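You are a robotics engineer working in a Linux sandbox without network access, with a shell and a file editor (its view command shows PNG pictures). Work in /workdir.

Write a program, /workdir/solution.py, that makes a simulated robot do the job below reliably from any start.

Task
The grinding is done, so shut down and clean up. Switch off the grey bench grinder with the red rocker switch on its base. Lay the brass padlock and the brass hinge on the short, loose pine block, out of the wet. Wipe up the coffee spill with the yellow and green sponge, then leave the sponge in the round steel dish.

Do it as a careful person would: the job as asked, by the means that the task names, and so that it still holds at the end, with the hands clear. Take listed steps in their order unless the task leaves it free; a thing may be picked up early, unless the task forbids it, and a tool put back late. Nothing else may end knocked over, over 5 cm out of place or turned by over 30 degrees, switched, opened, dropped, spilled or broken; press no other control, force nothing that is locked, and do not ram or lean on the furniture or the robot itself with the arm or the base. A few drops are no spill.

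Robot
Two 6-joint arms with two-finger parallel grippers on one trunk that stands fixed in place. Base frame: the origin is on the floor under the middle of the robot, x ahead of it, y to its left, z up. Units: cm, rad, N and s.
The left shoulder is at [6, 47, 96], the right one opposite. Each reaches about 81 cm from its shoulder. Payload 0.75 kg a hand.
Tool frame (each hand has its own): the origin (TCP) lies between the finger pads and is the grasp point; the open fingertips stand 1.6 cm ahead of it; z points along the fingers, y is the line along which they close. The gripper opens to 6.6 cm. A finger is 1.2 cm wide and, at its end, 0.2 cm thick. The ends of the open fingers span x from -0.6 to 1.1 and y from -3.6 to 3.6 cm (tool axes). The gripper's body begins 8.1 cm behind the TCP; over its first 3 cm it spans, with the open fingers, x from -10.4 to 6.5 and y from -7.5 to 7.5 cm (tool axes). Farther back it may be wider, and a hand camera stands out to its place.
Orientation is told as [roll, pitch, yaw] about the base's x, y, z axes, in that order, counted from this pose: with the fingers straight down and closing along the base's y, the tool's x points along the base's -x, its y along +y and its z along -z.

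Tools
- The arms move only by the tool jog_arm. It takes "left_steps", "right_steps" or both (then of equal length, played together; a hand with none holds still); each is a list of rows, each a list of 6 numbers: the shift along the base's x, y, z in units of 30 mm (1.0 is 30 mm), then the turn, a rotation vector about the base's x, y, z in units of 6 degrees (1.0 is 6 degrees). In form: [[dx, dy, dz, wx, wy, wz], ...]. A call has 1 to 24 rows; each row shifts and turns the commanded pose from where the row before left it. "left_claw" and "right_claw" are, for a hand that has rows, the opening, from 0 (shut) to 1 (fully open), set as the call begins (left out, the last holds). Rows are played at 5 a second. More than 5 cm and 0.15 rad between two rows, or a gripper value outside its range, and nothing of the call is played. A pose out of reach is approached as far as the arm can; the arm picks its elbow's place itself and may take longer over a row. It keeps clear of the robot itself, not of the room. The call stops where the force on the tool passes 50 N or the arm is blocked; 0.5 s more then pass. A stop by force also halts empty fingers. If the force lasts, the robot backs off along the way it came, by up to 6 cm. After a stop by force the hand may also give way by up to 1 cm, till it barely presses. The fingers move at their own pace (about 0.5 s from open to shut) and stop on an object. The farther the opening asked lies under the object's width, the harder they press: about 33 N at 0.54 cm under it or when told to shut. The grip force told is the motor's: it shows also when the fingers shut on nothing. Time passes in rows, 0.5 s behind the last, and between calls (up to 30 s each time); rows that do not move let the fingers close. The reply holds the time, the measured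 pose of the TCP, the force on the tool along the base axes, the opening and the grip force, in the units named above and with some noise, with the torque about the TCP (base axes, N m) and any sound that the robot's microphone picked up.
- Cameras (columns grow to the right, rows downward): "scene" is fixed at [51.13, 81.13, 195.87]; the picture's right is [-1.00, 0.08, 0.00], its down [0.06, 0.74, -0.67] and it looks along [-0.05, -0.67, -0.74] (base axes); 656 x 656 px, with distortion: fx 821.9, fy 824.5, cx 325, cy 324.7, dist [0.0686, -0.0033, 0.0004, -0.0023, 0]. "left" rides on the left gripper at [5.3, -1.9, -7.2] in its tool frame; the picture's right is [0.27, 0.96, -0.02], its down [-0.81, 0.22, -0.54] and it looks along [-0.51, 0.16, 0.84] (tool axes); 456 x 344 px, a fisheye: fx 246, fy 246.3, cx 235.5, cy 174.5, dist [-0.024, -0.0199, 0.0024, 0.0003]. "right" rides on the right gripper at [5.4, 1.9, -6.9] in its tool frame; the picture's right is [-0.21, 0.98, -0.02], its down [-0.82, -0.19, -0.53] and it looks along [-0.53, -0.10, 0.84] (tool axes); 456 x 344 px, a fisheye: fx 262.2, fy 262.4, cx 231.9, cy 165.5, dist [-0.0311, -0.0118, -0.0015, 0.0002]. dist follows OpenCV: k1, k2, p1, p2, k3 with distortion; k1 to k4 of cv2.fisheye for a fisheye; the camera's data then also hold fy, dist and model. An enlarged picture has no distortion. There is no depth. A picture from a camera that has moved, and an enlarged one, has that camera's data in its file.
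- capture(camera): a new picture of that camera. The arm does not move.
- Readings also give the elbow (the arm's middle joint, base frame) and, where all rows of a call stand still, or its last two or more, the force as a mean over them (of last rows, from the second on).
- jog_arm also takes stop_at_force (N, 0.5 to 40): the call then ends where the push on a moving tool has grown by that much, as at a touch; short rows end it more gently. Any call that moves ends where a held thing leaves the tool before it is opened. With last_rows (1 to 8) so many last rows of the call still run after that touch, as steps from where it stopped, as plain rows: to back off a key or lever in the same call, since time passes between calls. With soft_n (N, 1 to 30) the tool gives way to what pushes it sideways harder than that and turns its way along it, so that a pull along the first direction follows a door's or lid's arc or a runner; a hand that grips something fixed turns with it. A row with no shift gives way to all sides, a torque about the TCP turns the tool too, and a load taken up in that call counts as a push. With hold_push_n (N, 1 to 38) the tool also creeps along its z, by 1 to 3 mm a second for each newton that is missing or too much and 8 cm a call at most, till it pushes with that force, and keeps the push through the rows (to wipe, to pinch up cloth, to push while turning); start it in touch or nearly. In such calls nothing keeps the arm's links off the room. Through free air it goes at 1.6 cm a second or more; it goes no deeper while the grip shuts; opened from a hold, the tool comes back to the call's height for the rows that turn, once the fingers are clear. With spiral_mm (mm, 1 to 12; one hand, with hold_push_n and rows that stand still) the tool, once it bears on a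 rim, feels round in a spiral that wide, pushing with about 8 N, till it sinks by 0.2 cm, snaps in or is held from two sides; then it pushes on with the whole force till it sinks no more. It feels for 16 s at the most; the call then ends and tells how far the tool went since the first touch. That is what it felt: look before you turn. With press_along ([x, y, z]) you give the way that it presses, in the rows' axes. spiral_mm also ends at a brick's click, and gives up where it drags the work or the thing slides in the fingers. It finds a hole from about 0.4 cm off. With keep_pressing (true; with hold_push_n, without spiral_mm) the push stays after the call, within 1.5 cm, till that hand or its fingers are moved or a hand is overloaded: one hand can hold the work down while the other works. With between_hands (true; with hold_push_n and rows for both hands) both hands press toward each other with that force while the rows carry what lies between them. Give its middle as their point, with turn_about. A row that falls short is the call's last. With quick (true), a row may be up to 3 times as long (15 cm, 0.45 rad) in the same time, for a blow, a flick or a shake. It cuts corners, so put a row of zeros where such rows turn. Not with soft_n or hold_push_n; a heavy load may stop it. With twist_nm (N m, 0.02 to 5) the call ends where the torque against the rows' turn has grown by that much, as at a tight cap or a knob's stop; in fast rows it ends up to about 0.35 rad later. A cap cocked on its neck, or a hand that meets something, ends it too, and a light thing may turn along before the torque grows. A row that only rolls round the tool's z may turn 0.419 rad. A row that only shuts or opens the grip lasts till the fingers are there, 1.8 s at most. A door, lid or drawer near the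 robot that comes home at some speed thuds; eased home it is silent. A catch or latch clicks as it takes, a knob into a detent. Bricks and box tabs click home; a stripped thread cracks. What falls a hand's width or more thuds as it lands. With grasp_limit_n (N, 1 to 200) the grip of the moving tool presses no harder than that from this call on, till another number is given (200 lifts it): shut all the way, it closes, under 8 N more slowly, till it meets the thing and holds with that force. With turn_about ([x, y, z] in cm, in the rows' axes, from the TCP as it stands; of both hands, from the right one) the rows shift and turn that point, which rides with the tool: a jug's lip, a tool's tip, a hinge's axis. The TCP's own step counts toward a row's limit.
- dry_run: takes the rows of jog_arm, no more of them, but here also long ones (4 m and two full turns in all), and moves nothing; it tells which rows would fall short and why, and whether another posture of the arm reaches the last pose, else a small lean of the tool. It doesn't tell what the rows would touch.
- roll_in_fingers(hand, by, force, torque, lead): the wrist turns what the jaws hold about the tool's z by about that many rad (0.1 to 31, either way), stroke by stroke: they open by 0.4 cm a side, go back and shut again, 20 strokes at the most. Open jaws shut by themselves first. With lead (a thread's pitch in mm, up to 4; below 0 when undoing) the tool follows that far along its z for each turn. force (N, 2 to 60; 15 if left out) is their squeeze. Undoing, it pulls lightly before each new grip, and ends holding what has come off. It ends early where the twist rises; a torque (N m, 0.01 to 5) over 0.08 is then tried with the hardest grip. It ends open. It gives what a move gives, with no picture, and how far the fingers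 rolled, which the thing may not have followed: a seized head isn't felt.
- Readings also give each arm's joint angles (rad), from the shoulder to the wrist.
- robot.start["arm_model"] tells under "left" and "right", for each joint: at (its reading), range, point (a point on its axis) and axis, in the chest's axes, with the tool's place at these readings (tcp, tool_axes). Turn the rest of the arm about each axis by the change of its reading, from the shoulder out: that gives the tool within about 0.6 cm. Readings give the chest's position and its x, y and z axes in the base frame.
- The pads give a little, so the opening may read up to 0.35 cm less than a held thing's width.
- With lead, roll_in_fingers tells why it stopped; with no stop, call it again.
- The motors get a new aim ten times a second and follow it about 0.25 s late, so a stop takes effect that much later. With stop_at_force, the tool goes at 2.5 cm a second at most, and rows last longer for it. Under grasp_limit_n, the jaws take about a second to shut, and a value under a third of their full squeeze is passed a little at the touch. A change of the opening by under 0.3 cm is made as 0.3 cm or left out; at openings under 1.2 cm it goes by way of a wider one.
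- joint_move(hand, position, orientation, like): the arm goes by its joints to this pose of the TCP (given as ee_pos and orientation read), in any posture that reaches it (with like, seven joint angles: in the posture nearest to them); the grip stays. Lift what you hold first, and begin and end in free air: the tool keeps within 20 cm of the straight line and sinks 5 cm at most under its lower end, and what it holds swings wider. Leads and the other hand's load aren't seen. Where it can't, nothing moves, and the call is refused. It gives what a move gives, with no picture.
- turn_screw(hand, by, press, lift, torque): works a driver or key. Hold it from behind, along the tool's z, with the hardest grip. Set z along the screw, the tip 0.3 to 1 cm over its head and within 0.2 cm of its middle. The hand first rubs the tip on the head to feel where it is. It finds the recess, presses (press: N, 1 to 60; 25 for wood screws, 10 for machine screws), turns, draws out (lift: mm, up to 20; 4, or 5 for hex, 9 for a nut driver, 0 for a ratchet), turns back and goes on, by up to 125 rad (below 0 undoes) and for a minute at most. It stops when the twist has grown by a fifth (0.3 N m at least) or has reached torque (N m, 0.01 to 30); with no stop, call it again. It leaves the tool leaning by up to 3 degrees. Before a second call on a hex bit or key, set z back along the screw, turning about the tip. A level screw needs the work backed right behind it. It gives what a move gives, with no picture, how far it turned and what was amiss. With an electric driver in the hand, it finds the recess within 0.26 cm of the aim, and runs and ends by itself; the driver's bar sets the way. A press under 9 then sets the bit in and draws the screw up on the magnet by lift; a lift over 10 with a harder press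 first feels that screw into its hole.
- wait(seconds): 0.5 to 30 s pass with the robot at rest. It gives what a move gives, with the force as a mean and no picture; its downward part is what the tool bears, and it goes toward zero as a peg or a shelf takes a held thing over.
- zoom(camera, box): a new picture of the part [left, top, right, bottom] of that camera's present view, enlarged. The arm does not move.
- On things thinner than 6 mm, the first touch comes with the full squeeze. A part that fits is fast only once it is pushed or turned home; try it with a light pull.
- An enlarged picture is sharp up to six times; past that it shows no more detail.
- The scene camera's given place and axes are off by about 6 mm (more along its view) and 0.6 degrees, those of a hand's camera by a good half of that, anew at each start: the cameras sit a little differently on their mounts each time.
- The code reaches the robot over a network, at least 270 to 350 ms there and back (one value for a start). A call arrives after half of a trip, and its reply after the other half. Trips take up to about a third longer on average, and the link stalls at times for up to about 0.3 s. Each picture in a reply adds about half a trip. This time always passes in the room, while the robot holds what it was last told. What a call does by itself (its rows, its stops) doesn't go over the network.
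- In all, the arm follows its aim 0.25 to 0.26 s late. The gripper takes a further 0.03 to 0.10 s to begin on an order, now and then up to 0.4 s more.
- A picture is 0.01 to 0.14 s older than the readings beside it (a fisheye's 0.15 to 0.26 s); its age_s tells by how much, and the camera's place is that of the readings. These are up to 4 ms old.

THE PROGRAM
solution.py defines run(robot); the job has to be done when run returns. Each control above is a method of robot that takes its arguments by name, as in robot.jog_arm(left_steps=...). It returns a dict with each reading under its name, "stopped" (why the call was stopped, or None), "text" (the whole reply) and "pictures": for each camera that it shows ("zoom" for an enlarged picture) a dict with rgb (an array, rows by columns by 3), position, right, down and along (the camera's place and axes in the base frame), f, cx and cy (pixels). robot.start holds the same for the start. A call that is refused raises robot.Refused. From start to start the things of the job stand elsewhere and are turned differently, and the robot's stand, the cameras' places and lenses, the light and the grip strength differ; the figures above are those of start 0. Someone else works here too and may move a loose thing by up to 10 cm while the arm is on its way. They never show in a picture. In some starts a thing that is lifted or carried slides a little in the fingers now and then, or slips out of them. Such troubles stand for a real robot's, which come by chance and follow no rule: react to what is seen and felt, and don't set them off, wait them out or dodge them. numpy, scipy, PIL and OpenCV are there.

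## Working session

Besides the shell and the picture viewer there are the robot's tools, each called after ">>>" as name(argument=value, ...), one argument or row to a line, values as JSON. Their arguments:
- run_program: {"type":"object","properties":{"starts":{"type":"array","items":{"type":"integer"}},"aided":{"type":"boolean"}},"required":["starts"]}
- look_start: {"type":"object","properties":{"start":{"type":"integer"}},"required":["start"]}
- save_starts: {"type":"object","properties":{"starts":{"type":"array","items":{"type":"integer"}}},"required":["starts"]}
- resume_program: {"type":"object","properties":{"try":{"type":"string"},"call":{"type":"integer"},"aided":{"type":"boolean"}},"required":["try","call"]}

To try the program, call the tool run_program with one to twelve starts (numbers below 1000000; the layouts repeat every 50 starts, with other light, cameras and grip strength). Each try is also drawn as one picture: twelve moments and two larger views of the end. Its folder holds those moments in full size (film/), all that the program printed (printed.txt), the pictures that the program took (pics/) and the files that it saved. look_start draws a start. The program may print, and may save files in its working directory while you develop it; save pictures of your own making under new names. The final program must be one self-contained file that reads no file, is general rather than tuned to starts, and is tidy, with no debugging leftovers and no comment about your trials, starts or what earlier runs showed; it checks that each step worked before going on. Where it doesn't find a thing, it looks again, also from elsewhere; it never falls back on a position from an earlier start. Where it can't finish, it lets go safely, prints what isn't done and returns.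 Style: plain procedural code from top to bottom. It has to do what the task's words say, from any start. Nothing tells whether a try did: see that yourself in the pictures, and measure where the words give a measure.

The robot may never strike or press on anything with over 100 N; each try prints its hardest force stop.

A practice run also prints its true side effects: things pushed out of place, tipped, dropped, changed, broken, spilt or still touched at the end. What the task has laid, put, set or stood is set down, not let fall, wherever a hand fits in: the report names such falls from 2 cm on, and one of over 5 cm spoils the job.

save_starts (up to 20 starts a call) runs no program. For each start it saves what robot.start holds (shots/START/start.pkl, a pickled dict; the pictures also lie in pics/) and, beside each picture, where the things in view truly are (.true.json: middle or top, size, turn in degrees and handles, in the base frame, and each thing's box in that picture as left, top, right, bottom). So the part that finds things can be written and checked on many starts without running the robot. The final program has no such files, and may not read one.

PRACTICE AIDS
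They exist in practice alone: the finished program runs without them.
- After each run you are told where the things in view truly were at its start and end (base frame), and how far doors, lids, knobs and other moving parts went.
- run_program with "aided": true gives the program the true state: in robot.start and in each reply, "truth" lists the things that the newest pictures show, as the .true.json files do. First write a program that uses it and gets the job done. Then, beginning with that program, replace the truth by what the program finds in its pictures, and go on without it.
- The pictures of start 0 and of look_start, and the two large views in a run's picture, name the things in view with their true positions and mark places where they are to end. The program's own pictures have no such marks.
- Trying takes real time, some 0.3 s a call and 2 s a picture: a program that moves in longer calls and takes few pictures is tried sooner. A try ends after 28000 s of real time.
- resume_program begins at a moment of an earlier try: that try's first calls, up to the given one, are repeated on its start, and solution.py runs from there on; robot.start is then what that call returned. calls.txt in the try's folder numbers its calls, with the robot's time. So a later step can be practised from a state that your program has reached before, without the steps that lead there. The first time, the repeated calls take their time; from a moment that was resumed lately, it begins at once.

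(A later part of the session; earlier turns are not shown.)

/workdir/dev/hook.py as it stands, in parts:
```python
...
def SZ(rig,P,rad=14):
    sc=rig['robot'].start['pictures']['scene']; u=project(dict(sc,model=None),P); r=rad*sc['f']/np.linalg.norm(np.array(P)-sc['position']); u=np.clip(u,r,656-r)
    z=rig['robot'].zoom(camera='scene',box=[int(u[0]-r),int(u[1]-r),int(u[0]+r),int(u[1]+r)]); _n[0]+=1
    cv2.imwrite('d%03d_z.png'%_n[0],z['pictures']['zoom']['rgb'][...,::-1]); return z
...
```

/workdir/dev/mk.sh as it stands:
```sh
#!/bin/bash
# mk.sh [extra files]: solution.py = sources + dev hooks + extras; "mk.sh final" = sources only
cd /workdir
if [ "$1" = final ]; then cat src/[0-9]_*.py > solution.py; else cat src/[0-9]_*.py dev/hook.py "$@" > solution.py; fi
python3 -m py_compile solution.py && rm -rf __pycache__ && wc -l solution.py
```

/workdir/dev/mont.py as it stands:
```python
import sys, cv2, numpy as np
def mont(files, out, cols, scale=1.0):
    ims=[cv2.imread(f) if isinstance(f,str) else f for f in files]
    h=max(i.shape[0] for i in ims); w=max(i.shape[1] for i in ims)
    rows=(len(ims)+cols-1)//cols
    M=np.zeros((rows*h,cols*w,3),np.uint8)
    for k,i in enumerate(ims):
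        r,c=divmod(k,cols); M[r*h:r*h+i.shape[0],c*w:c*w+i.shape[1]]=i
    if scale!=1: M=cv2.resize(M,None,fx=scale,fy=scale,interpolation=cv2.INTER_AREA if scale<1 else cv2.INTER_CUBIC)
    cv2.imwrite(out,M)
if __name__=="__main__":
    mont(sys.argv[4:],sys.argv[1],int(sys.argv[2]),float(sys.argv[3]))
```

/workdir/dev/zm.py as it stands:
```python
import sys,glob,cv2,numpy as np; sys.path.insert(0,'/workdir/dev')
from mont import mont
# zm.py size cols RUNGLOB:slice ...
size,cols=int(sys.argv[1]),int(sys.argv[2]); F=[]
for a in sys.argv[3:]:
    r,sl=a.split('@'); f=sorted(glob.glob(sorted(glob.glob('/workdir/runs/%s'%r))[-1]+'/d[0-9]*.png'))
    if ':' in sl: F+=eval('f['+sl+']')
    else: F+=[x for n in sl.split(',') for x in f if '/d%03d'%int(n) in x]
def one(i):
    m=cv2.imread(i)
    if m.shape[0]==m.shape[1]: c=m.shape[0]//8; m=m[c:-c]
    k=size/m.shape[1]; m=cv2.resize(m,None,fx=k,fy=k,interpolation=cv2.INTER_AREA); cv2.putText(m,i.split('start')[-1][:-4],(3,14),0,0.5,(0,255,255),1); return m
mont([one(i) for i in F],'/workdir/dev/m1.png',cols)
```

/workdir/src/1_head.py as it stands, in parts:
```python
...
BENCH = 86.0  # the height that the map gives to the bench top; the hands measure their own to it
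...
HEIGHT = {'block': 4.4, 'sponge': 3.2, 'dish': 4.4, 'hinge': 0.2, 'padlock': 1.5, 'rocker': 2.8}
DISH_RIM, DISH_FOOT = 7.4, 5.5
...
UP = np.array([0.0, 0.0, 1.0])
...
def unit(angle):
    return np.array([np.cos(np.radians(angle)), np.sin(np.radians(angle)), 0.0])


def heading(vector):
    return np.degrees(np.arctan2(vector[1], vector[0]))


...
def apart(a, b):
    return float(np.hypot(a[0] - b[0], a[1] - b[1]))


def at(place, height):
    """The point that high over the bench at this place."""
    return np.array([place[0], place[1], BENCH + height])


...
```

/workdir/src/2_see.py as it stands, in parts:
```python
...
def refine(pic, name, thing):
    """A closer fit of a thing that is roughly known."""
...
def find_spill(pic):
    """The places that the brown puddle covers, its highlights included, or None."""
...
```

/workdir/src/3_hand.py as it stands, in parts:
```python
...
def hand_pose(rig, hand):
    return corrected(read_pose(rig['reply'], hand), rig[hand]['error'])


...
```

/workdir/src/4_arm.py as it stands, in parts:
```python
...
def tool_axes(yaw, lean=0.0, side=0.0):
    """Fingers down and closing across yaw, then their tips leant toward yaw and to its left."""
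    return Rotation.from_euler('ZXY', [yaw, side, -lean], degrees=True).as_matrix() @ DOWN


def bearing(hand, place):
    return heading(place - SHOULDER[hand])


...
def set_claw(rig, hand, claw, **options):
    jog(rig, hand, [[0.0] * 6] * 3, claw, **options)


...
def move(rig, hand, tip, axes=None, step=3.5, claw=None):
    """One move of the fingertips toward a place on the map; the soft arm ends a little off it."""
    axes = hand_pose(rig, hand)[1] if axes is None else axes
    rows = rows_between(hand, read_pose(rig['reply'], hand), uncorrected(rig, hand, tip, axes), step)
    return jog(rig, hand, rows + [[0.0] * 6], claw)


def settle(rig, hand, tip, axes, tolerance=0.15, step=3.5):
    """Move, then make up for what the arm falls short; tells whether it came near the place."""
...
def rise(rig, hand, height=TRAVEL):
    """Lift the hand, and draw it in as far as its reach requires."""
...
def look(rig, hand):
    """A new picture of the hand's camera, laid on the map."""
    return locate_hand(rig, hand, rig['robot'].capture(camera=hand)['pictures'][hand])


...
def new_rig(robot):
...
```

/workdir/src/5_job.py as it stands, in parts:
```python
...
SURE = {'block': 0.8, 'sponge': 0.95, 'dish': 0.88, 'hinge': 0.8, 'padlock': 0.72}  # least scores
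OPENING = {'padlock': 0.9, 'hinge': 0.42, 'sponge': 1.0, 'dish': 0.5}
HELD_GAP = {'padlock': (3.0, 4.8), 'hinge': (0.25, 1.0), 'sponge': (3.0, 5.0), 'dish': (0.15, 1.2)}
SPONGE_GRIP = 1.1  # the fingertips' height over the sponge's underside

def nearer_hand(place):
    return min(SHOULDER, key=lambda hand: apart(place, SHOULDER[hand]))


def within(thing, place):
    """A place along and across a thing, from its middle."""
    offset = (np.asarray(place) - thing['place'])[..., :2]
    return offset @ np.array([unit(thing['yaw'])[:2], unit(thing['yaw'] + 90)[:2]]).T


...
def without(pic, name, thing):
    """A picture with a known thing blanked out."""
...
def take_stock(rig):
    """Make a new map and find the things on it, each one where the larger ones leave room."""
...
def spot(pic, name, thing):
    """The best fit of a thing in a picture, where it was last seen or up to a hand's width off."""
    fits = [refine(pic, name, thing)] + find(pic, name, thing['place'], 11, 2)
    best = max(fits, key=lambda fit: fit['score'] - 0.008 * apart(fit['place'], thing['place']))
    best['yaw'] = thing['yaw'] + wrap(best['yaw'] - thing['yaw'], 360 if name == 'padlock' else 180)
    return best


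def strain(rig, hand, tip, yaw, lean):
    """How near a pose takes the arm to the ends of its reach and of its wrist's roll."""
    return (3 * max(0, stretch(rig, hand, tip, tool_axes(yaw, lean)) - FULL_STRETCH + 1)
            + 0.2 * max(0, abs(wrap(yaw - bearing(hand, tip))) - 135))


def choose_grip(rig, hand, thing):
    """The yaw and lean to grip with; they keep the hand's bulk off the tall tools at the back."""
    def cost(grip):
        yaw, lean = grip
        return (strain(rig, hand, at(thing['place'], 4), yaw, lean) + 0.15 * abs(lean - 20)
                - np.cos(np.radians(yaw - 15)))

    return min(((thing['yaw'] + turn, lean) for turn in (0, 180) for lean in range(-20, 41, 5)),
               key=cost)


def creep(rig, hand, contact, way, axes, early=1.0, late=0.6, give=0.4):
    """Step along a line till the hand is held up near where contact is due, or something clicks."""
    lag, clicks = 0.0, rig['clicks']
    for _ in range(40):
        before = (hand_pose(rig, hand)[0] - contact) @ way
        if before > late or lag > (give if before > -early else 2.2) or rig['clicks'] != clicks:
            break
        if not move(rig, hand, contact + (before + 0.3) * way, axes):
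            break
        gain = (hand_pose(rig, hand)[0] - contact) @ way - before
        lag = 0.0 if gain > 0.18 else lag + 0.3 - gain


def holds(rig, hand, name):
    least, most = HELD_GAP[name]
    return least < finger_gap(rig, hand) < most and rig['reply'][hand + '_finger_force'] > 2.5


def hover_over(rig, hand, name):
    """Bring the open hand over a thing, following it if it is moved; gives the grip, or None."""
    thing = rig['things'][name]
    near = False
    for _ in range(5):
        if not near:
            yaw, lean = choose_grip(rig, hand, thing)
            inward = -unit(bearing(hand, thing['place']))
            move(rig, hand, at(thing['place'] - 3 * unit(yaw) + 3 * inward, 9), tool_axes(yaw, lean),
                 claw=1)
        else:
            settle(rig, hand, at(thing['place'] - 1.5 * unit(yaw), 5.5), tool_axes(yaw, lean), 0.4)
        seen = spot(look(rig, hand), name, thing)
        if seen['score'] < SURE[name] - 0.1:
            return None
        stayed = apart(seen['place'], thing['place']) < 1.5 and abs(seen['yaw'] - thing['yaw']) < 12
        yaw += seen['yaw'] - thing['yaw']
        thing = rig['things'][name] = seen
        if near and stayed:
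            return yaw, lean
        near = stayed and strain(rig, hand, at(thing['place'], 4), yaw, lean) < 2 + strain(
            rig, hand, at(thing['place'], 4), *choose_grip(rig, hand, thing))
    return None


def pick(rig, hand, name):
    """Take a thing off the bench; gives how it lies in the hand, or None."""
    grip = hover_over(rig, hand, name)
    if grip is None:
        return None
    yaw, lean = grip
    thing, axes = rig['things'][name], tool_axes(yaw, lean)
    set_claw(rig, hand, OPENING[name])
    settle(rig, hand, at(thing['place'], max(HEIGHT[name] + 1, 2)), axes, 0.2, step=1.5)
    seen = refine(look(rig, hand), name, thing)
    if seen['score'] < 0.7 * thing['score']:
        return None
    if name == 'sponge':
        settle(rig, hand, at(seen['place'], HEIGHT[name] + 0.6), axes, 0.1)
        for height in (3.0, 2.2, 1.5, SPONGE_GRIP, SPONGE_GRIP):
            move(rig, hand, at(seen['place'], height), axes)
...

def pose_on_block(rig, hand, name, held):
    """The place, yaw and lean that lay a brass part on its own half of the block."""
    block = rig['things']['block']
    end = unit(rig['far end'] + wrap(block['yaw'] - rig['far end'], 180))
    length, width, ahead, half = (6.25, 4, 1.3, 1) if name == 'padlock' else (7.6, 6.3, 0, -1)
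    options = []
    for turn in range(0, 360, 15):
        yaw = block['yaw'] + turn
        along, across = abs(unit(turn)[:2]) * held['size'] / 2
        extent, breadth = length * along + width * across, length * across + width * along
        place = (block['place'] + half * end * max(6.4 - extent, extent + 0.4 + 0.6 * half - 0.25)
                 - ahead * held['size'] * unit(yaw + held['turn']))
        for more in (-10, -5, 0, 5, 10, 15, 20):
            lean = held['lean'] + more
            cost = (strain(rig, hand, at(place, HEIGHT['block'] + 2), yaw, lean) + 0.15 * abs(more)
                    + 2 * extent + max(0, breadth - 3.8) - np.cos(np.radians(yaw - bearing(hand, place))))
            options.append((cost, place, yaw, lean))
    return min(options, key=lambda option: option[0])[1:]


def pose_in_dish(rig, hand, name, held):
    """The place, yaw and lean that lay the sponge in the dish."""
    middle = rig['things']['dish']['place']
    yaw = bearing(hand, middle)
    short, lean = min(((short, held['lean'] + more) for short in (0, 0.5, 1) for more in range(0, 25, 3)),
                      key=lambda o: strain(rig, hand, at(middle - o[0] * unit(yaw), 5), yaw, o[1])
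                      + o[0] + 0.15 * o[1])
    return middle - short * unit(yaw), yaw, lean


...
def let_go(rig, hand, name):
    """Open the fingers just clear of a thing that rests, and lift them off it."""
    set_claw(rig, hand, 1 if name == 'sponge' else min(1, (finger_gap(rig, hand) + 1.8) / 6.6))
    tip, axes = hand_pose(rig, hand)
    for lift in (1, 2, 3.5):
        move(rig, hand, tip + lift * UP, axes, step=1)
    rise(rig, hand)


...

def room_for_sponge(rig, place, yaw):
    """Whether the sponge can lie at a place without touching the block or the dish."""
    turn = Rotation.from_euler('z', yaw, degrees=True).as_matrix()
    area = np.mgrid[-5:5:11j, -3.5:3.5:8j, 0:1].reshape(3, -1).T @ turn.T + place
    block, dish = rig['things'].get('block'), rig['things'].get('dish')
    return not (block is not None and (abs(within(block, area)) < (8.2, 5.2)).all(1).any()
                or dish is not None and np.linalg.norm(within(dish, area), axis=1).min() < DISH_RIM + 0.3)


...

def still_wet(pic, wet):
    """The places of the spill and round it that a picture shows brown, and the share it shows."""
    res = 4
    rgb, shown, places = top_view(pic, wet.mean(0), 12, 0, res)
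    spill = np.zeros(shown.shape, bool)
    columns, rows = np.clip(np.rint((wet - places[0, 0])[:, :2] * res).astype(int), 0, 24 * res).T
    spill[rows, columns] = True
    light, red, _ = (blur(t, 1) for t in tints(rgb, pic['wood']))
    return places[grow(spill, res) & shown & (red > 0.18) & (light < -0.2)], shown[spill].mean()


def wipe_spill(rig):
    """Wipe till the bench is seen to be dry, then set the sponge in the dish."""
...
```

>>> run_program(
  starts=[3],
  aided=true,
)

```text
start 3: the program ran to its end; ended at 178 s after 132 calls; force stops 0; side effects: sponge was laid on the spill, not wiped over it; picture: runs/016_start3/film.png
truly, at the start (base frame, cm): bench grinder switch middle [76.7, -33.1, 88.5], turned to 7.0 degrees (shut -7.0, open 7.0); padlock middle [49.2, 13.5, 86.5], turned -155.0 degrees; pine block middle [33.9, 1.0, 87.9], turned 144.0 degrees; hinge middle [36.1, 19.1, 86.1], turned -37.0 degrees; sponge middle [47.4, -35.2, 87.3]; steel parts dish middle [58.5, -19.5, 87.9], turned -44.0 degrees; sanding block middle [56.0, 5.0, 87.2], turned 4.0 degrees; bench battery charger middle [60.9, 15.8, 88.2], turned -85.0 degrees; thick screw middle [47.3, 31.6, 86.0], turned -104.0 degrees; bench charger plug middle [60.6, -7.7, 86.4], turned -84.0 degrees; thick screw middle [54.1, 26.6, 86.0], turned -58.0 degrees
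truly, at the end (base frame, cm): bench grinder switch middle [76.7, -33.1, 88.5], turned to 7.0 degrees (shut -7.0, open 7.0); padlock middle [49.2, 13.5, 86.5], turned -155.0 degrees; pine block middle [33.9, 1.0, 87.9], turned 144.0 degrees; hinge middle [36.1, 19.1, 86.1], turned -37.0 degrees; sponge middle [43.8, -40.4, 87.3]; steel parts dish middle [58.5, -19.5, 87.9], turned -44.0 degrees; bench charger plug middle [60.6, -7.7, 86.4], turned -84.0 degrees; measuring jug middle [66.9, -76.4, 96.9], turned -102.0 degrees
truly, parts that move: bench grinder switch turns from -7 (shut) to 7 (open) degrees: 7 at the start, 7 to 7 on the way, 7 at the end; bench grinder wheels turns from 0 (shut) to 180 (open) degrees: 360143 at the start, 360143 to 3.07609e+06 on the way, 3.07609e+06 at the end
STOP in run t30 r [ 46.96 -33.94   1.87] r43.0 ylS [-4.1 21.3  0.4] W37.4 F [-4. -3.  5.] gap 1.91 4.0 ['stopped in row 2 (right hand): the held thing left the tool; the commanded pose is now the measured one']
top 5.2 1.2 2 down ((1.9, 5.25, 16), np.float64(1.5)) shut (4.0, 1.91, 5) lifted (0.0, 2.05, -10) 5.4 [[47.3, -35.3, 87.3]]
STOP in rise t58 r [ 45.26 -34.15   3.72] r41.3 ylS [-0.7 17.6 -1. ] W37.8 F [4. 1. 7.] gap 1.02 0.1 ['stopped in row 4 (right hand): the held thing left the tool; the commanded pose is now the measured one']
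top 4 1.2 1 down ((0.1, 3.99, 21), np.float64(1.5)) shut (11.2, 1.12, 21) lifted (0.1, 1.02, 7) 3.8 [[46.1, -35.2, 87.3]]
STOP in rise t82 r [ 44.23 -33.95   3.99] r40.4 ylS [-0.2 16.6 -1.5] W37.4 F [-4. -2. -2.] gap 0.0 0.0 ['stopped in row 4 (right hand): the held thing left the tool; the commanded pose is now the measured one']
top 5.2 1.2 0 down ((1.4, 5.25, 19), np.float64(1.4)) shut (22.0, 0.69, 20) lifted (0.0, 0.0, -2) 4.0 [[45.1, -36.2, 87.3]]
top 3 1.2 0 down ((0.1, 3.0, 22), np.float64(1.6)) shut (23.2, 0.0, 14) lifted (25.0, 0.0, -10) 4.2 [[43.5, -39.4, 88.0]]
STOP in run t137 r [ 43.35 -38.96   1.8 ] r38.2 ylS [90.8 20.4 -0.9] W39.0 F [-5. -0.  4.] gap 1.42 7.1 ['stopped in row 2 (right hand): the held thing left the tool; the commanded pose is now the measured one']
len 6.6 1.2 1.5 down ((0.0, 6.6, 20), np.float64(1.5)) shut (7.1, 1.42, 4) lifted (0.0, 1.49, -10) 5.6 [[43.9, -40.5, 87.3]]
cor 6.6 0.7 1.5 down ((0.1, 6.6, 6), np.float64(0.6)) shut (10.2, 1.75, 6) lifted (9.2, 1.75, -10) 5.6 [[43.1, -41.0, 92.2]]
```

```bash
cd /workdir && python3 dev/zm.py 320 6 016_start3@4,5,6,8,9,10,12,13,14,16,17,18,20,21,22,24,25,26
```

```text
(no output)
```

View /workdir/dev/m1.png

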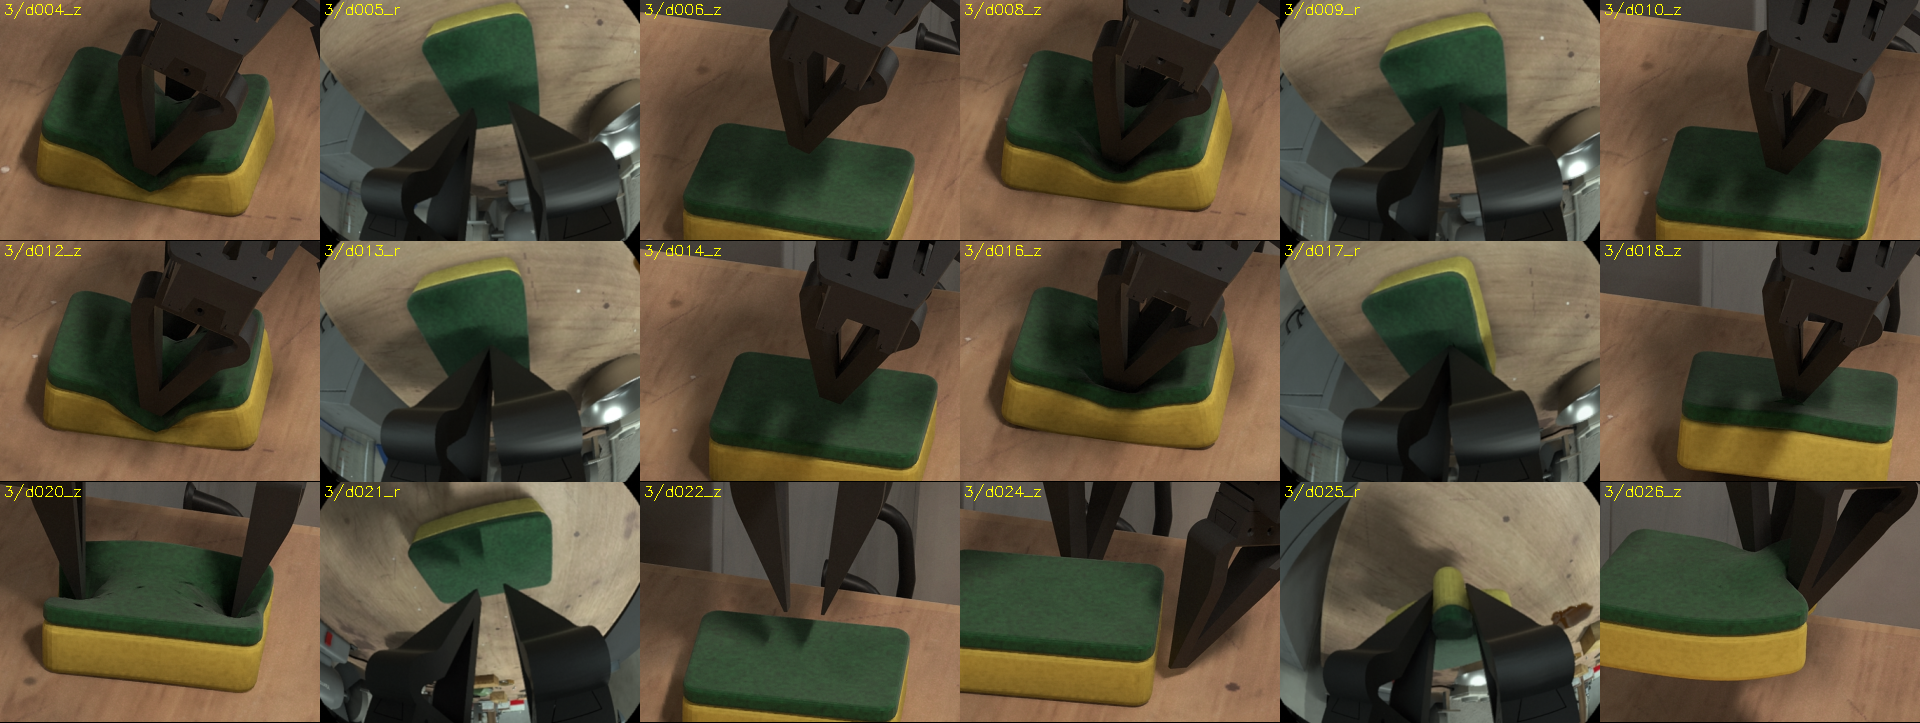

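```bash
cd /workdir && python3 - <<'E'
p='src/5_job.py'; s=open(p).read()
def rep(a,b,new):
    global s
    i=s.index(a); j=s.index(b,i); s=s[:i]+new+s[j:]
rep("HELD_GAP =","def nearer_hand",'''HELD_GAP = {'padlock': (3.0, 4.8), 'hinge': (0.25, 1.0), 'sponge': (0.9, 2.5), 'dish': (0.15, 1.2)}
# Where the fingertips go, along and across a thing, and the hand's yaw against it. The sponge is
# as wide as the open hand, so it is taken across a corner.
GRIPS = {'padlock': [(0, 0, 0), (0, 0, 180)], 'hinge': [(0, 0, 0), (0, 0, 180)],
         'sponge': [(-3.1, -1.6, 45), (3.1, -1.6, 135), (3.1, 1.6, 225), (-3.1, 1.6, 315)]}


''')
rep("def choose_grip","def creep",'''def grip_pose(thing, grip):
    """The fingertips' place and the hand's yaw for this grip on a thing."""
    yaw = thing['yaw']
    return thing['place'] + grip[0] * unit(yaw) + grip[1] * unit(yaw + 90), yaw + grip[2]


def gripped_thing(tip, yaw, grip):
    """Where a thing lies that the fingertips hold with this grip."""
    yaw = yaw - grip[2]
    return {'place': tip - grip[0] * unit(yaw) - grip[1] * unit(yaw + 90), 'yaw': yaw}


def grip_cost(rig, hand, thing, grip, lean):
    """Low for a grip within easy reach that keeps the hand's bulk off the tall tools at the back."""
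    place, yaw = grip_pose(thing, grip)
    return (strain(rig, hand, at(place, 4), yaw, lean) + 0.15 * abs(lean - 20)
            - np.cos(np.radians(yaw - 15)))


''')
rep("def hover_over","def pose_on_block",'''def hover_over(rig, hand, name):
    """Bring the open hand over a thing, following it if it is moved; gives grip and lean, or None."""
    thing, chosen, stayed = rig['things'][name], None, False
    for _ in range(6):
        costs = {(grip, lean): grip_cost(rig, hand, thing, grip, lean)
                 for grip in GRIPS[name] for lean in range(-20, 41, 5)}
        near = stayed and costs[chosen] < min(costs.values()) + 2
        chosen = chosen if near else min(costs, key=costs.get)
        place, yaw = grip_pose(thing, chosen[0])
        axes = tool_axes(yaw, chosen[1])
        if near:
            settle(rig, hand, at(place - 1.5 * unit(yaw), 5.5), axes, 0.4)
        else:
            move(rig, hand, at(place - 3 * unit(yaw) - 3 * unit(bearing(hand, place)), 9), axes, claw=1)
        seen = spot(look(rig, hand), name, thing)
        if seen['score'] < SURE[name] - 0.1:
            return None
        stayed = apart(seen['place'], thing['place']) < 1.5 and abs(seen['yaw'] - thing['yaw']) < 12
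        thing = rig['things'][name] = seen
        if near and stayed:
            return chosen
    return None


def pick(rig, hand, name):
    """Take a thing off the bench; gives how it lies in the hand, or None."""
    chosen = hover_over(rig, hand, name)
    if chosen is None:
        return None
    (grip, lean), thing = chosen, rig['things'][name]
    place, yaw = grip_pose(thing, grip)
    axes = tool_axes(yaw, lean)
    set_claw(rig, hand, OPENING[name])
    settle(rig, hand, at(place, max(HEIGHT[name] + 1, 2)), axes, 0.2, step=1.5)
    seen = refine(look(rig, hand), name, thing)
    if seen['score'] < 0.7 * thing['score']:
        return None
    place = grip_pose(seen, grip)[0]
    if name == 'sponge':
        for height in (3.7, 3.0, 2.0, 1.0, 1.0):
            move(rig, hand, at(place, height), axes)
        set_claw(rig, hand, 0.17)
    else:
        floor = 0.55 * abs(np.sin(np.radians(lean))) + (HEIGHT[name] if name == 'hinge' else 0)
        creep(rig, hand, at(place, floor), -UP, axes, late=0.6 if name == 'hinge' else -0.3)
        set_claw(rig, hand, 0)
    if not holds(rig, hand, name):
        set_claw(rig, hand, OPENING[name])
        return None
    return {'grip': grip, 'lean': lean, 'size': seen['size'],
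            'height': hand_pose(rig, hand)[0][2] - BENCH}


def look_past(rig, hand, name, held):
    """A picture of the hand's camera without the thing that the hand holds."""
    pic = look(rig, hand)
    tip, axes = hand_pose(rig, hand)
    return without(pic, name, gripped_thing(tip - held['height'] * UP, heading(-axes[:, 0]), held['grip']))


''')
s=s.replace("unit(yaw + held['turn'])","unit(yaw - held['grip'][2])")
rep("def pose_in_dish","def put",'''def pose_in_dish(rig, hand, name, held):
    """The place, yaw and lean that lay the sponge in the middle of the dish."""
    middle = rig['things']['dish']['place']
    place, yaw = grip_pose({'place': middle, 'yaw': bearing(hand, middle) - held['grip'][2]}, held['grip'])
    return place, yaw, min(held['lean'] + np.arange(0, 25, 2),
                           key=lambda lean: strain(rig, hand, at(place, 4), yaw, lean) + 0.15 * lean)


''')
s=s.replace("set_claw(rig, hand, 1 if name == 'sponge' else","set_claw(rig, hand, 0.95 if name == 'sponge' else")
rep("def room_for_sponge","def still_wet",'''def room_for_sponge(rig, sponge):
    """Whether the sponge can lie so without touching the block or the dish."""
    turn = Rotation.from_euler('z', sponge['yaw'], degrees=True).as_matrix()
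    area = np.mgrid[-5:5:11j, -3.5:3.5:8j, 0:1].reshape(3, -1).T @ turn.T + sponge['place']
    block, dish = rig['things'].get('block'), rig['things'].get('dish')
    return not (block is not None and (abs(within(block, area)) < (8.2, 5.2)).all(1).any()
                or dish is not None and np.linalg.norm(within(dish, area), axis=1).min() < DISH_RIM + 0.3)


def strokes(rig, wet, yaw, grip):
    """The fingertips' way in sideways strokes over the wet places, and the share that it covers."""
    frame = {'place': wet.mean(0), 'yaw': yaw}
    cells = within(frame, wet)
    low, high = cells.min(0), cells.max(0)
    spread = max(0.5, (high[0] - low[0]) / 2 - 1)
    ends, covered = [], np.zeros(len(wet), bool)
    for lane in (low[0] + high[0]) / 2 + spread * np.array([1, 0, -1]):
        middle = frame['place'] + (lane - 2) * unit(yaw)
        free = [s for s in np.arange(low[1] - 1, high[1] + 1, 0.25)
                if room_for_sponge(rig, gripped_thing(middle + s * unit(yaw + 90), yaw, grip))]
        if free:
            ends += [middle + s * unit(yaw + 90) for s in (np.median(free), free[0], free[-1], np.median(free))]
            covered |= ((abs(cells[:, 0] - lane) < 2.5) & (cells[:, 1] > free[0] - 1.5)
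                        & (cells[:, 1] < free[-1] + 1.5))
    return ends, covered.mean()


def wipe(rig, hand, held, wet):
    """Press the held sponge on the bench and rub it over the wet places."""
    way = bearing(hand, wet.mean(0))
    yaw = max(way + np.arange(-90, 91, 30),
              key=lambda y: strokes(rig, wet, y, held['grip'])[1] - abs(y - way) / 5000)
    ends, axes = strokes(rig, wet, yaw, held['grip'])[0], tool_axes(yaw, held['lean'] - 6)
    if not ends:
        return
    rise(rig, hand, held['height'] + 7)
    settle(rig, hand, at(ends[1], held['height'] + 5.5), axes, 0.5, step=2.5)
    look(rig, hand)
    for lift in (2.5, 1, 0.3, -0.3):
        move(rig, hand, at(ends[1], held['height'] + lift), axes, step=1.5)
    for first, last in zip(ends[1:], ends[2:]):
        for place in np.linspace(first, last, 2 + int(apart(first, last) / 6))[1:]:
            if holds(rig, hand, 'sponge'):
                move(rig, hand, at(place, held['height'] - 0.45), axes, step=1.2)
        if apart(first, last) > 8: SZ(rig, last, 9)
    rise(rig, hand, held['height'] + 7)


''')
open(p,'w').write(s)
E
cat > dev/x4.py <<'E'
def run(robot):
    rig=new_rig(robot); take_stock(rig); w=find_spill(rig['map']); print(wipe_spill(rig)); SZ(rig,w.mean(0),9); SZ(rig,at(rig['things']['dish']['place'],2),10)
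E
dev/mk.sh dev/x4.py
```

```text
1111 solution.py
```

>>> run_program(
  starts=[29,10,37,19],
)

```text
start 29: the program ran to its end; ended at 269 s after 139 calls; force stops 0; side effects: sponge tipped; sponge is still touched; sponge was dropped, not set down; picture: runs/017_start29/film.png
truly, at the start (base frame, cm): bench grinder switch middle [84.5, -24.6, 88.6], turned to 7.0 degrees (shut -7.0, open 7.0); padlock middle [46.8, 19.7, 86.6], turned 172.0 degrees; pine block middle [39.0, 7.1, 88.0], turned 5.0 degrees; hinge middle [34.3, 30.3, 86.2], turned -148.0 degrees; sponge middle [44.3, -32.6, 87.5]; steel parts dish middle [66.2, -24.0, 88.1], turned -109.0 degrees; sanding block middle [59.8, 10.6, 87.3], turned 14.0 degrees; thick screw middle [50.4, 32.6, 86.2], turned 1.0 degrees; steel plate middle [39.0, 42.8, 86.2], turned -121.0 degrees; bench charger plug middle [64.4, 0.4, 86.5], turned -85.0 degrees; thick screw middle [52.2, 37.9, 86.2], turned -4.0 degrees; bench battery charger middle [64.5, 22.7, 88.3], turned -80.0 degrees; measuring jug middle [72.5, -66.6, 97.1], turned -75.0 degrees
truly, at the end (base frame, cm): bench grinder switch middle [84.5, -24.6, 88.6], turned to 7.0 degrees (shut -7.0, open 7.0); padlock middle [46.8, 19.7, 86.6], turned 172.0 degrees; pine block middle [39.0, 7.1, 88.0], turned 5.0 degrees; hinge middle [34.3, 30.3, 86.2], turned -148.0 degrees; sponge middle [8.9, -31.8, 84.9]; steel parts dish middle [66.2, -24.0, 88.1], turned -109.0 degrees; steel plate middle [39.0, 42.8, 86.2], turned -121.0 degrees
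truly, parts that move: bench grinder switch turns from -7 (shut) to 7 (open) degrees: 7 at the start, 7 to 7 on the way, 7 at the end; bench grinder wheels turns from 0 (shut) to 180 (open) degrees: 1.053e+06 at the start, 1.053e+06 to 2.16853e+06 on the way, 2.16853e+06 at the end; right started screw slides from 0 (shut) to 22 (open) mm: 0 at the start, 0 to 0 on the way, 0 at the end; driver chuck turns from 0 (shut) to 360 (open) degrees: 0 at the start, 0 to 0 on the way, 0 at the end; middle started screw slides from 0 (shut) to 22 (open) mm: 0 at the start, 0 to 0 on the way, 0 at the end; left started screw slides from 0 (shut) to 22 (open) mm: 0 at the start, 0 to 0 on the way, 0 at the end; driver trigger slides from 0 (shut) to 7 (open) mm: -0 at the start, -0 to -0 on the way, -0 at the end; driver pack gauge button slides from 0 (shut) to 2 (open) mm: -0 at the start, -0 to -0 on the way, -0 at the end
STOP in wipe t62 r [ 50.24 -13.81   0.7 ] r55.3 ylS [44.  14.3  0.1] W51.9 F [-5. -2.  1.] gap 1.22 6.8 ['stopped in row 2 (right hand): the held thing left the tool; the commanded pose is now the measured one']
STOP in wipe t84 r [40.03 -7.39  0.37] r52.2 ylS [44.1 14.4 -0.1] W48.1 F [ 0. -2. -1.] gap 1.22 6.8 ['stopped in row 4 (right hand): the held thing left the tool; the commanded pose is now the measured one']
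STOP in wipe t91 r [ 41.87 -13.89   0.34] r48.8 ylS [43.5 13.4 -0.3] W45.5 F [-4. -3.  0.] gap 0.96 3.6 ['stopped in row 4 (right hand): the held thing left the tool; the commanded pose is now the measured one']
wet 32 1.0
wet 0 1.0
False

start 10: the program ran to its end; ended at 132 s after 72 calls; force stops 1, the hardest at 50 N; side effects: none; picture: runs/017_start10/film.png
truly, at the start (base frame, cm): bench grinder switch middle [83.2, -23.6, 89.0], turned to 7.0 degrees (shut -7.0, open 7.0); padlock middle [47.0, 23.8, 86.9], turned -136.0 degrees; pine block middle [38.5, 5.6, 88.4], turned -80.0 degrees; hinge middle [38.1, 22.3, 86.6], turned 4.0 degrees; sponge middle [61.1, -33.6, 87.8]; steel parts dish middle [64.9, -15.1, 88.4], turned -85.0 degrees; sanding block middle [56.6, 10.8, 87.7], turned 15.0 degrees; thick screw middle [50.4, 33.1, 86.5], turned 24.0 degrees; thick screw middle [55.3, 31.3, 86.5], turned 25.0 degrees; bench battery charger middle [61.2, 22.8, 88.7], turned -77.0 degrees; thick screw middle [45.9, 40.5, 86.5], turned -96.0 degrees; bench charger plug middle [64.6, 3.9, 86.9], turned -77.0 degrees; driver chuck middle [63.2, 39.9, 105.2], turned to 0.0 degrees (shut 0.0, open 360.0); steel plate middle [31.8, 52.5, 86.6], turned -90.0 degrees
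truly, at the end (base frame, cm): bench grinder switch middle [83.2, -23.6, 89.0], turned to 7.0 degrees (shut -7.0, open 7.0); padlock middle [47.0, 23.8, 86.9], turned -136.0 degrees; pine block middle [38.5, 5.6, 88.4], turned -80.0 degrees; hinge middle [38.1, 22.3, 86.6], turned 4.0 degrees; sponge middle [64.6, -16.1, 88.2]; steel parts dish middle [64.5, -16.2, 88.4], turned -78.0 degrees
truly, parts that move: bench grinder switch turns from -7 (shut) to 7 (open) degrees: 7 at the start, 7 to 7 on the way, 7 at the end; driver chuck turns from 0 (shut) to 360 (open) degrees: 0 at the start, 0 to 0 on the way, 0 at the end; bench grinder wheels turns from 0 (shut) to 180 (open) degrees: 511644 at the start, 511644 to 2.09474e+06 on the way, 2.09474e+06 at the end
STOP in wipe t67 r [ 39.44 -15.24   0.48] r46.1 ylS [-16.   12.9  -2.9] W46.9 F [ 9. 14.  4.] gap 1.47 12.8 ['stops so far: 1, the hardest at 50 N', 'stopped in row 5 (right hand): the force on the tool passed its limit at 50 N (the readings are from after the stop); the commanded pose is now the measured one']
wet 0 1.0
True

start 37: the program ran to its end; ended at 182 s after 105 calls; force stops 0; side effects: sponge tipped; picture: runs/017_start37/film.png
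truly, at the start (base frame, cm): bench grinder switch middle [76.7, -30.9, 88.5], turned to 7.0 degrees (shut -7.0, open 7.0); padlock middle [42.5, 34.8, 86.4], turned 33.0 degrees; pine block middle [41.2, 3.3, 87.9], turned 96.0 degrees; hinge middle [29.6, 29.8, 86.1], turned 85.0 degrees; sponge middle [32.3, -31.4, 87.3]; steel parts dish middle [61.5, -15.2, 87.9], turned 43.0 degrees; bench charger plug middle [57.7, 1.7, 86.4], turned -113.0 degrees; sanding block middle [58.6, 7.7, 87.2], turned -6.0 degrees; thick screw middle [51.5, 30.8, 86.0], turned 56.0 degrees; bench battery charger middle [63.5, 18.7, 88.2], turned -88.0 degrees
truly, at the end (base frame, cm): bench grinder switch middle [76.7, -30.9, 88.5], turned to 7.0 degrees (shut -7.0, open 7.0); padlock middle [42.5, 34.8, 86.4], turned 33.0 degrees; pine block middle [41.2, 3.3, 87.9], turned 96.0 degrees; hinge middle [29.6, 29.8, 86.1], turned 85.0 degrees; sponge middle [60.4, -15.2, 89.3]; steel parts dish middle [59.6, -15.4, 87.9], turned 35.0 degrees
truly, parts that move: bench grinder switch turns from -7 (shut) to 7 (open) degrees: 7 at the start, 7 to 7 on the way, 7 at the end; bench grinder wheels turns from 0 (shut) to 180 (open) degrees: 1.55045e+06 at the start, 1.55045e+06 to 2.96879e+06 on the way, 2.96879e+06 at the end
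STOP in wipe t101 r [ 41.25 -14.81   0.62] r47.7 ylS [46.9 14.2  1.1] W43.5 F [-1. -1.  4.] gap 1.39 8.6 ['stopped in row 4 (right hand): the held thing left the tool; the commanded pose is now the measured one']
STOP in wipe t115 r [ 38.85 -16.8    0.63] r44.6 ylS [44.  14.1 -1.7] W40.4 F [2. 2. 3.] gap 1.45 7.4 ['stopped in row 5 (right hand): the held thing left the tool; the commanded pose is now the measured one']
wet 0 1.0
True

start 19: the program ran to its end; ended at 139 s after 80 calls; force stops 0; side effects: none; picture: runs/017_start19/film.png
truly, at the start (base frame, cm): bench grinder switch middle [81.6, -25.6, 87.9], turned to 7.0 degrees (shut -7.0, open 7.0); padlock middle [37.7, 19.9, 85.8], turned 29.0 degrees; pine block middle [32.2, 9.4, 87.3], turned 124.0 degrees; hinge middle [38.3, 30.4, 85.4], turned 53.0 degrees; sponge middle [36.7, -29.4, 86.7]; steel parts dish middle [71.2, -17.1, 87.3], turned -30.0 degrees; sanding block middle [58.6, 10.2, 86.6], turned 2.0 degrees; thick screw middle [46.6, 40.0, 85.4], turned -118.0 degrees; driver chuck middle [58.2, 39.5, 104.1], turned to 0.0 degrees (shut 0.0, open 360.0); bench charger plug middle [61.9, 4.8, 85.8], turned -96.0 degrees; steel plate middle [37.2, 45.9, 85.5], turned -130.0 degrees; bench battery charger middle [61.9, 21.8, 87.6], turned -80.0 degrees
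truly, at the end (base frame, cm): bench grinder switch middle [81.6, -25.6, 87.9], turned to 7.0 degrees (shut -7.0, open 7.0); padlock middle [37.7, 19.9, 85.8], turned 29.0 degrees; pine block middle [32.2, 9.4, 87.3], turned 124.0 degrees; hinge middle [38.3, 30.4, 85.4], turned 53.0 degrees; sponge middle [70.2, -17.2, 87.1]; steel parts dish middle [70.1, -17.5, 87.3], turned -35.0 degrees
truly, parts that move: bench grinder switch turns from -7 (shut) to 7 (open) degrees: 7 at the start, 7 to 7 on the way, 7 at the end; driver chuck turns from 0 (shut) to 360 (open) degrees: 0 at the start, 0 to 0 on the way, 0 at the end; bench grinder wheels turns from 0 (shut) to 180 (open) degrees: 869566 at the start, 869566 to 2.21973e+06 on the way, 2.21973e+06 at the end
STOP in wipe t72 r [ 42.08 -10.46   0.47] r51.3 ylS [44.  14.3 -0.8] W45.6 F [4. 5. 2.] gap 1.3 5.5 ['stopped in row 6 (right hand): the held thing left the tool; the commanded pose is now the measured one']
wet 0 1.0
True
```

```bash
cd /workdir && L=-9:; python3 dev/zm.py 220 9 017_start29@$L 017_start10@$L 017_start37@$L 017_start19@$L; for s in 29 10 37 19; do grep -E "^  (wipe|rise|put)" runs/017_start$s/log.txt | awk '{printf "%s ", $(NF)}' | cut -c1-250; echo; done
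```

```text
9.3 9.0 9.5 9.3 9.0 9.7 one'] 7.2 7.9 8.0 7.8 7.0 6.8 5.9 6.6 6.7 4.6 one'] 6.3 7.1 one'] 3.0 2.5 2.5 3.0 2.8 2.8 2.3 2.6 2.9 2.6 0.1 2.8 2.4 2.7 

14.4 15.1 14.4 14.2 14.5 14.6 15.0 15.5 15.9 11.6 16.7 16.7 one'] N'] N'] N'] N'] N'] N'] N'] N'] N'] N'] N'] N'] N'] 

0.0 9.2 9.2 8.6 8.7 8.8 9.1 7.2 12.4 6.5 7.4 one'] 9.5 9.1 6.7 7.7 4.9 7.6 one'] 9.7 7.5 5.0 8.7 8.5 8.6 8.3 8.2 8.2 8.6 8.6 8.7 0.1 

7.0 7.8 7.3 7.7 7.3 6.8 8.2 7.5 7.7 6.2 5.7 6.0 4.0 5.8 5.4 one'] 5.3 5.7 5.3 5.2 5.9 5.1 5.3 2.1 5.5 5.0 5.0 5.0 4.8 5.4 5.0 0.1 
```

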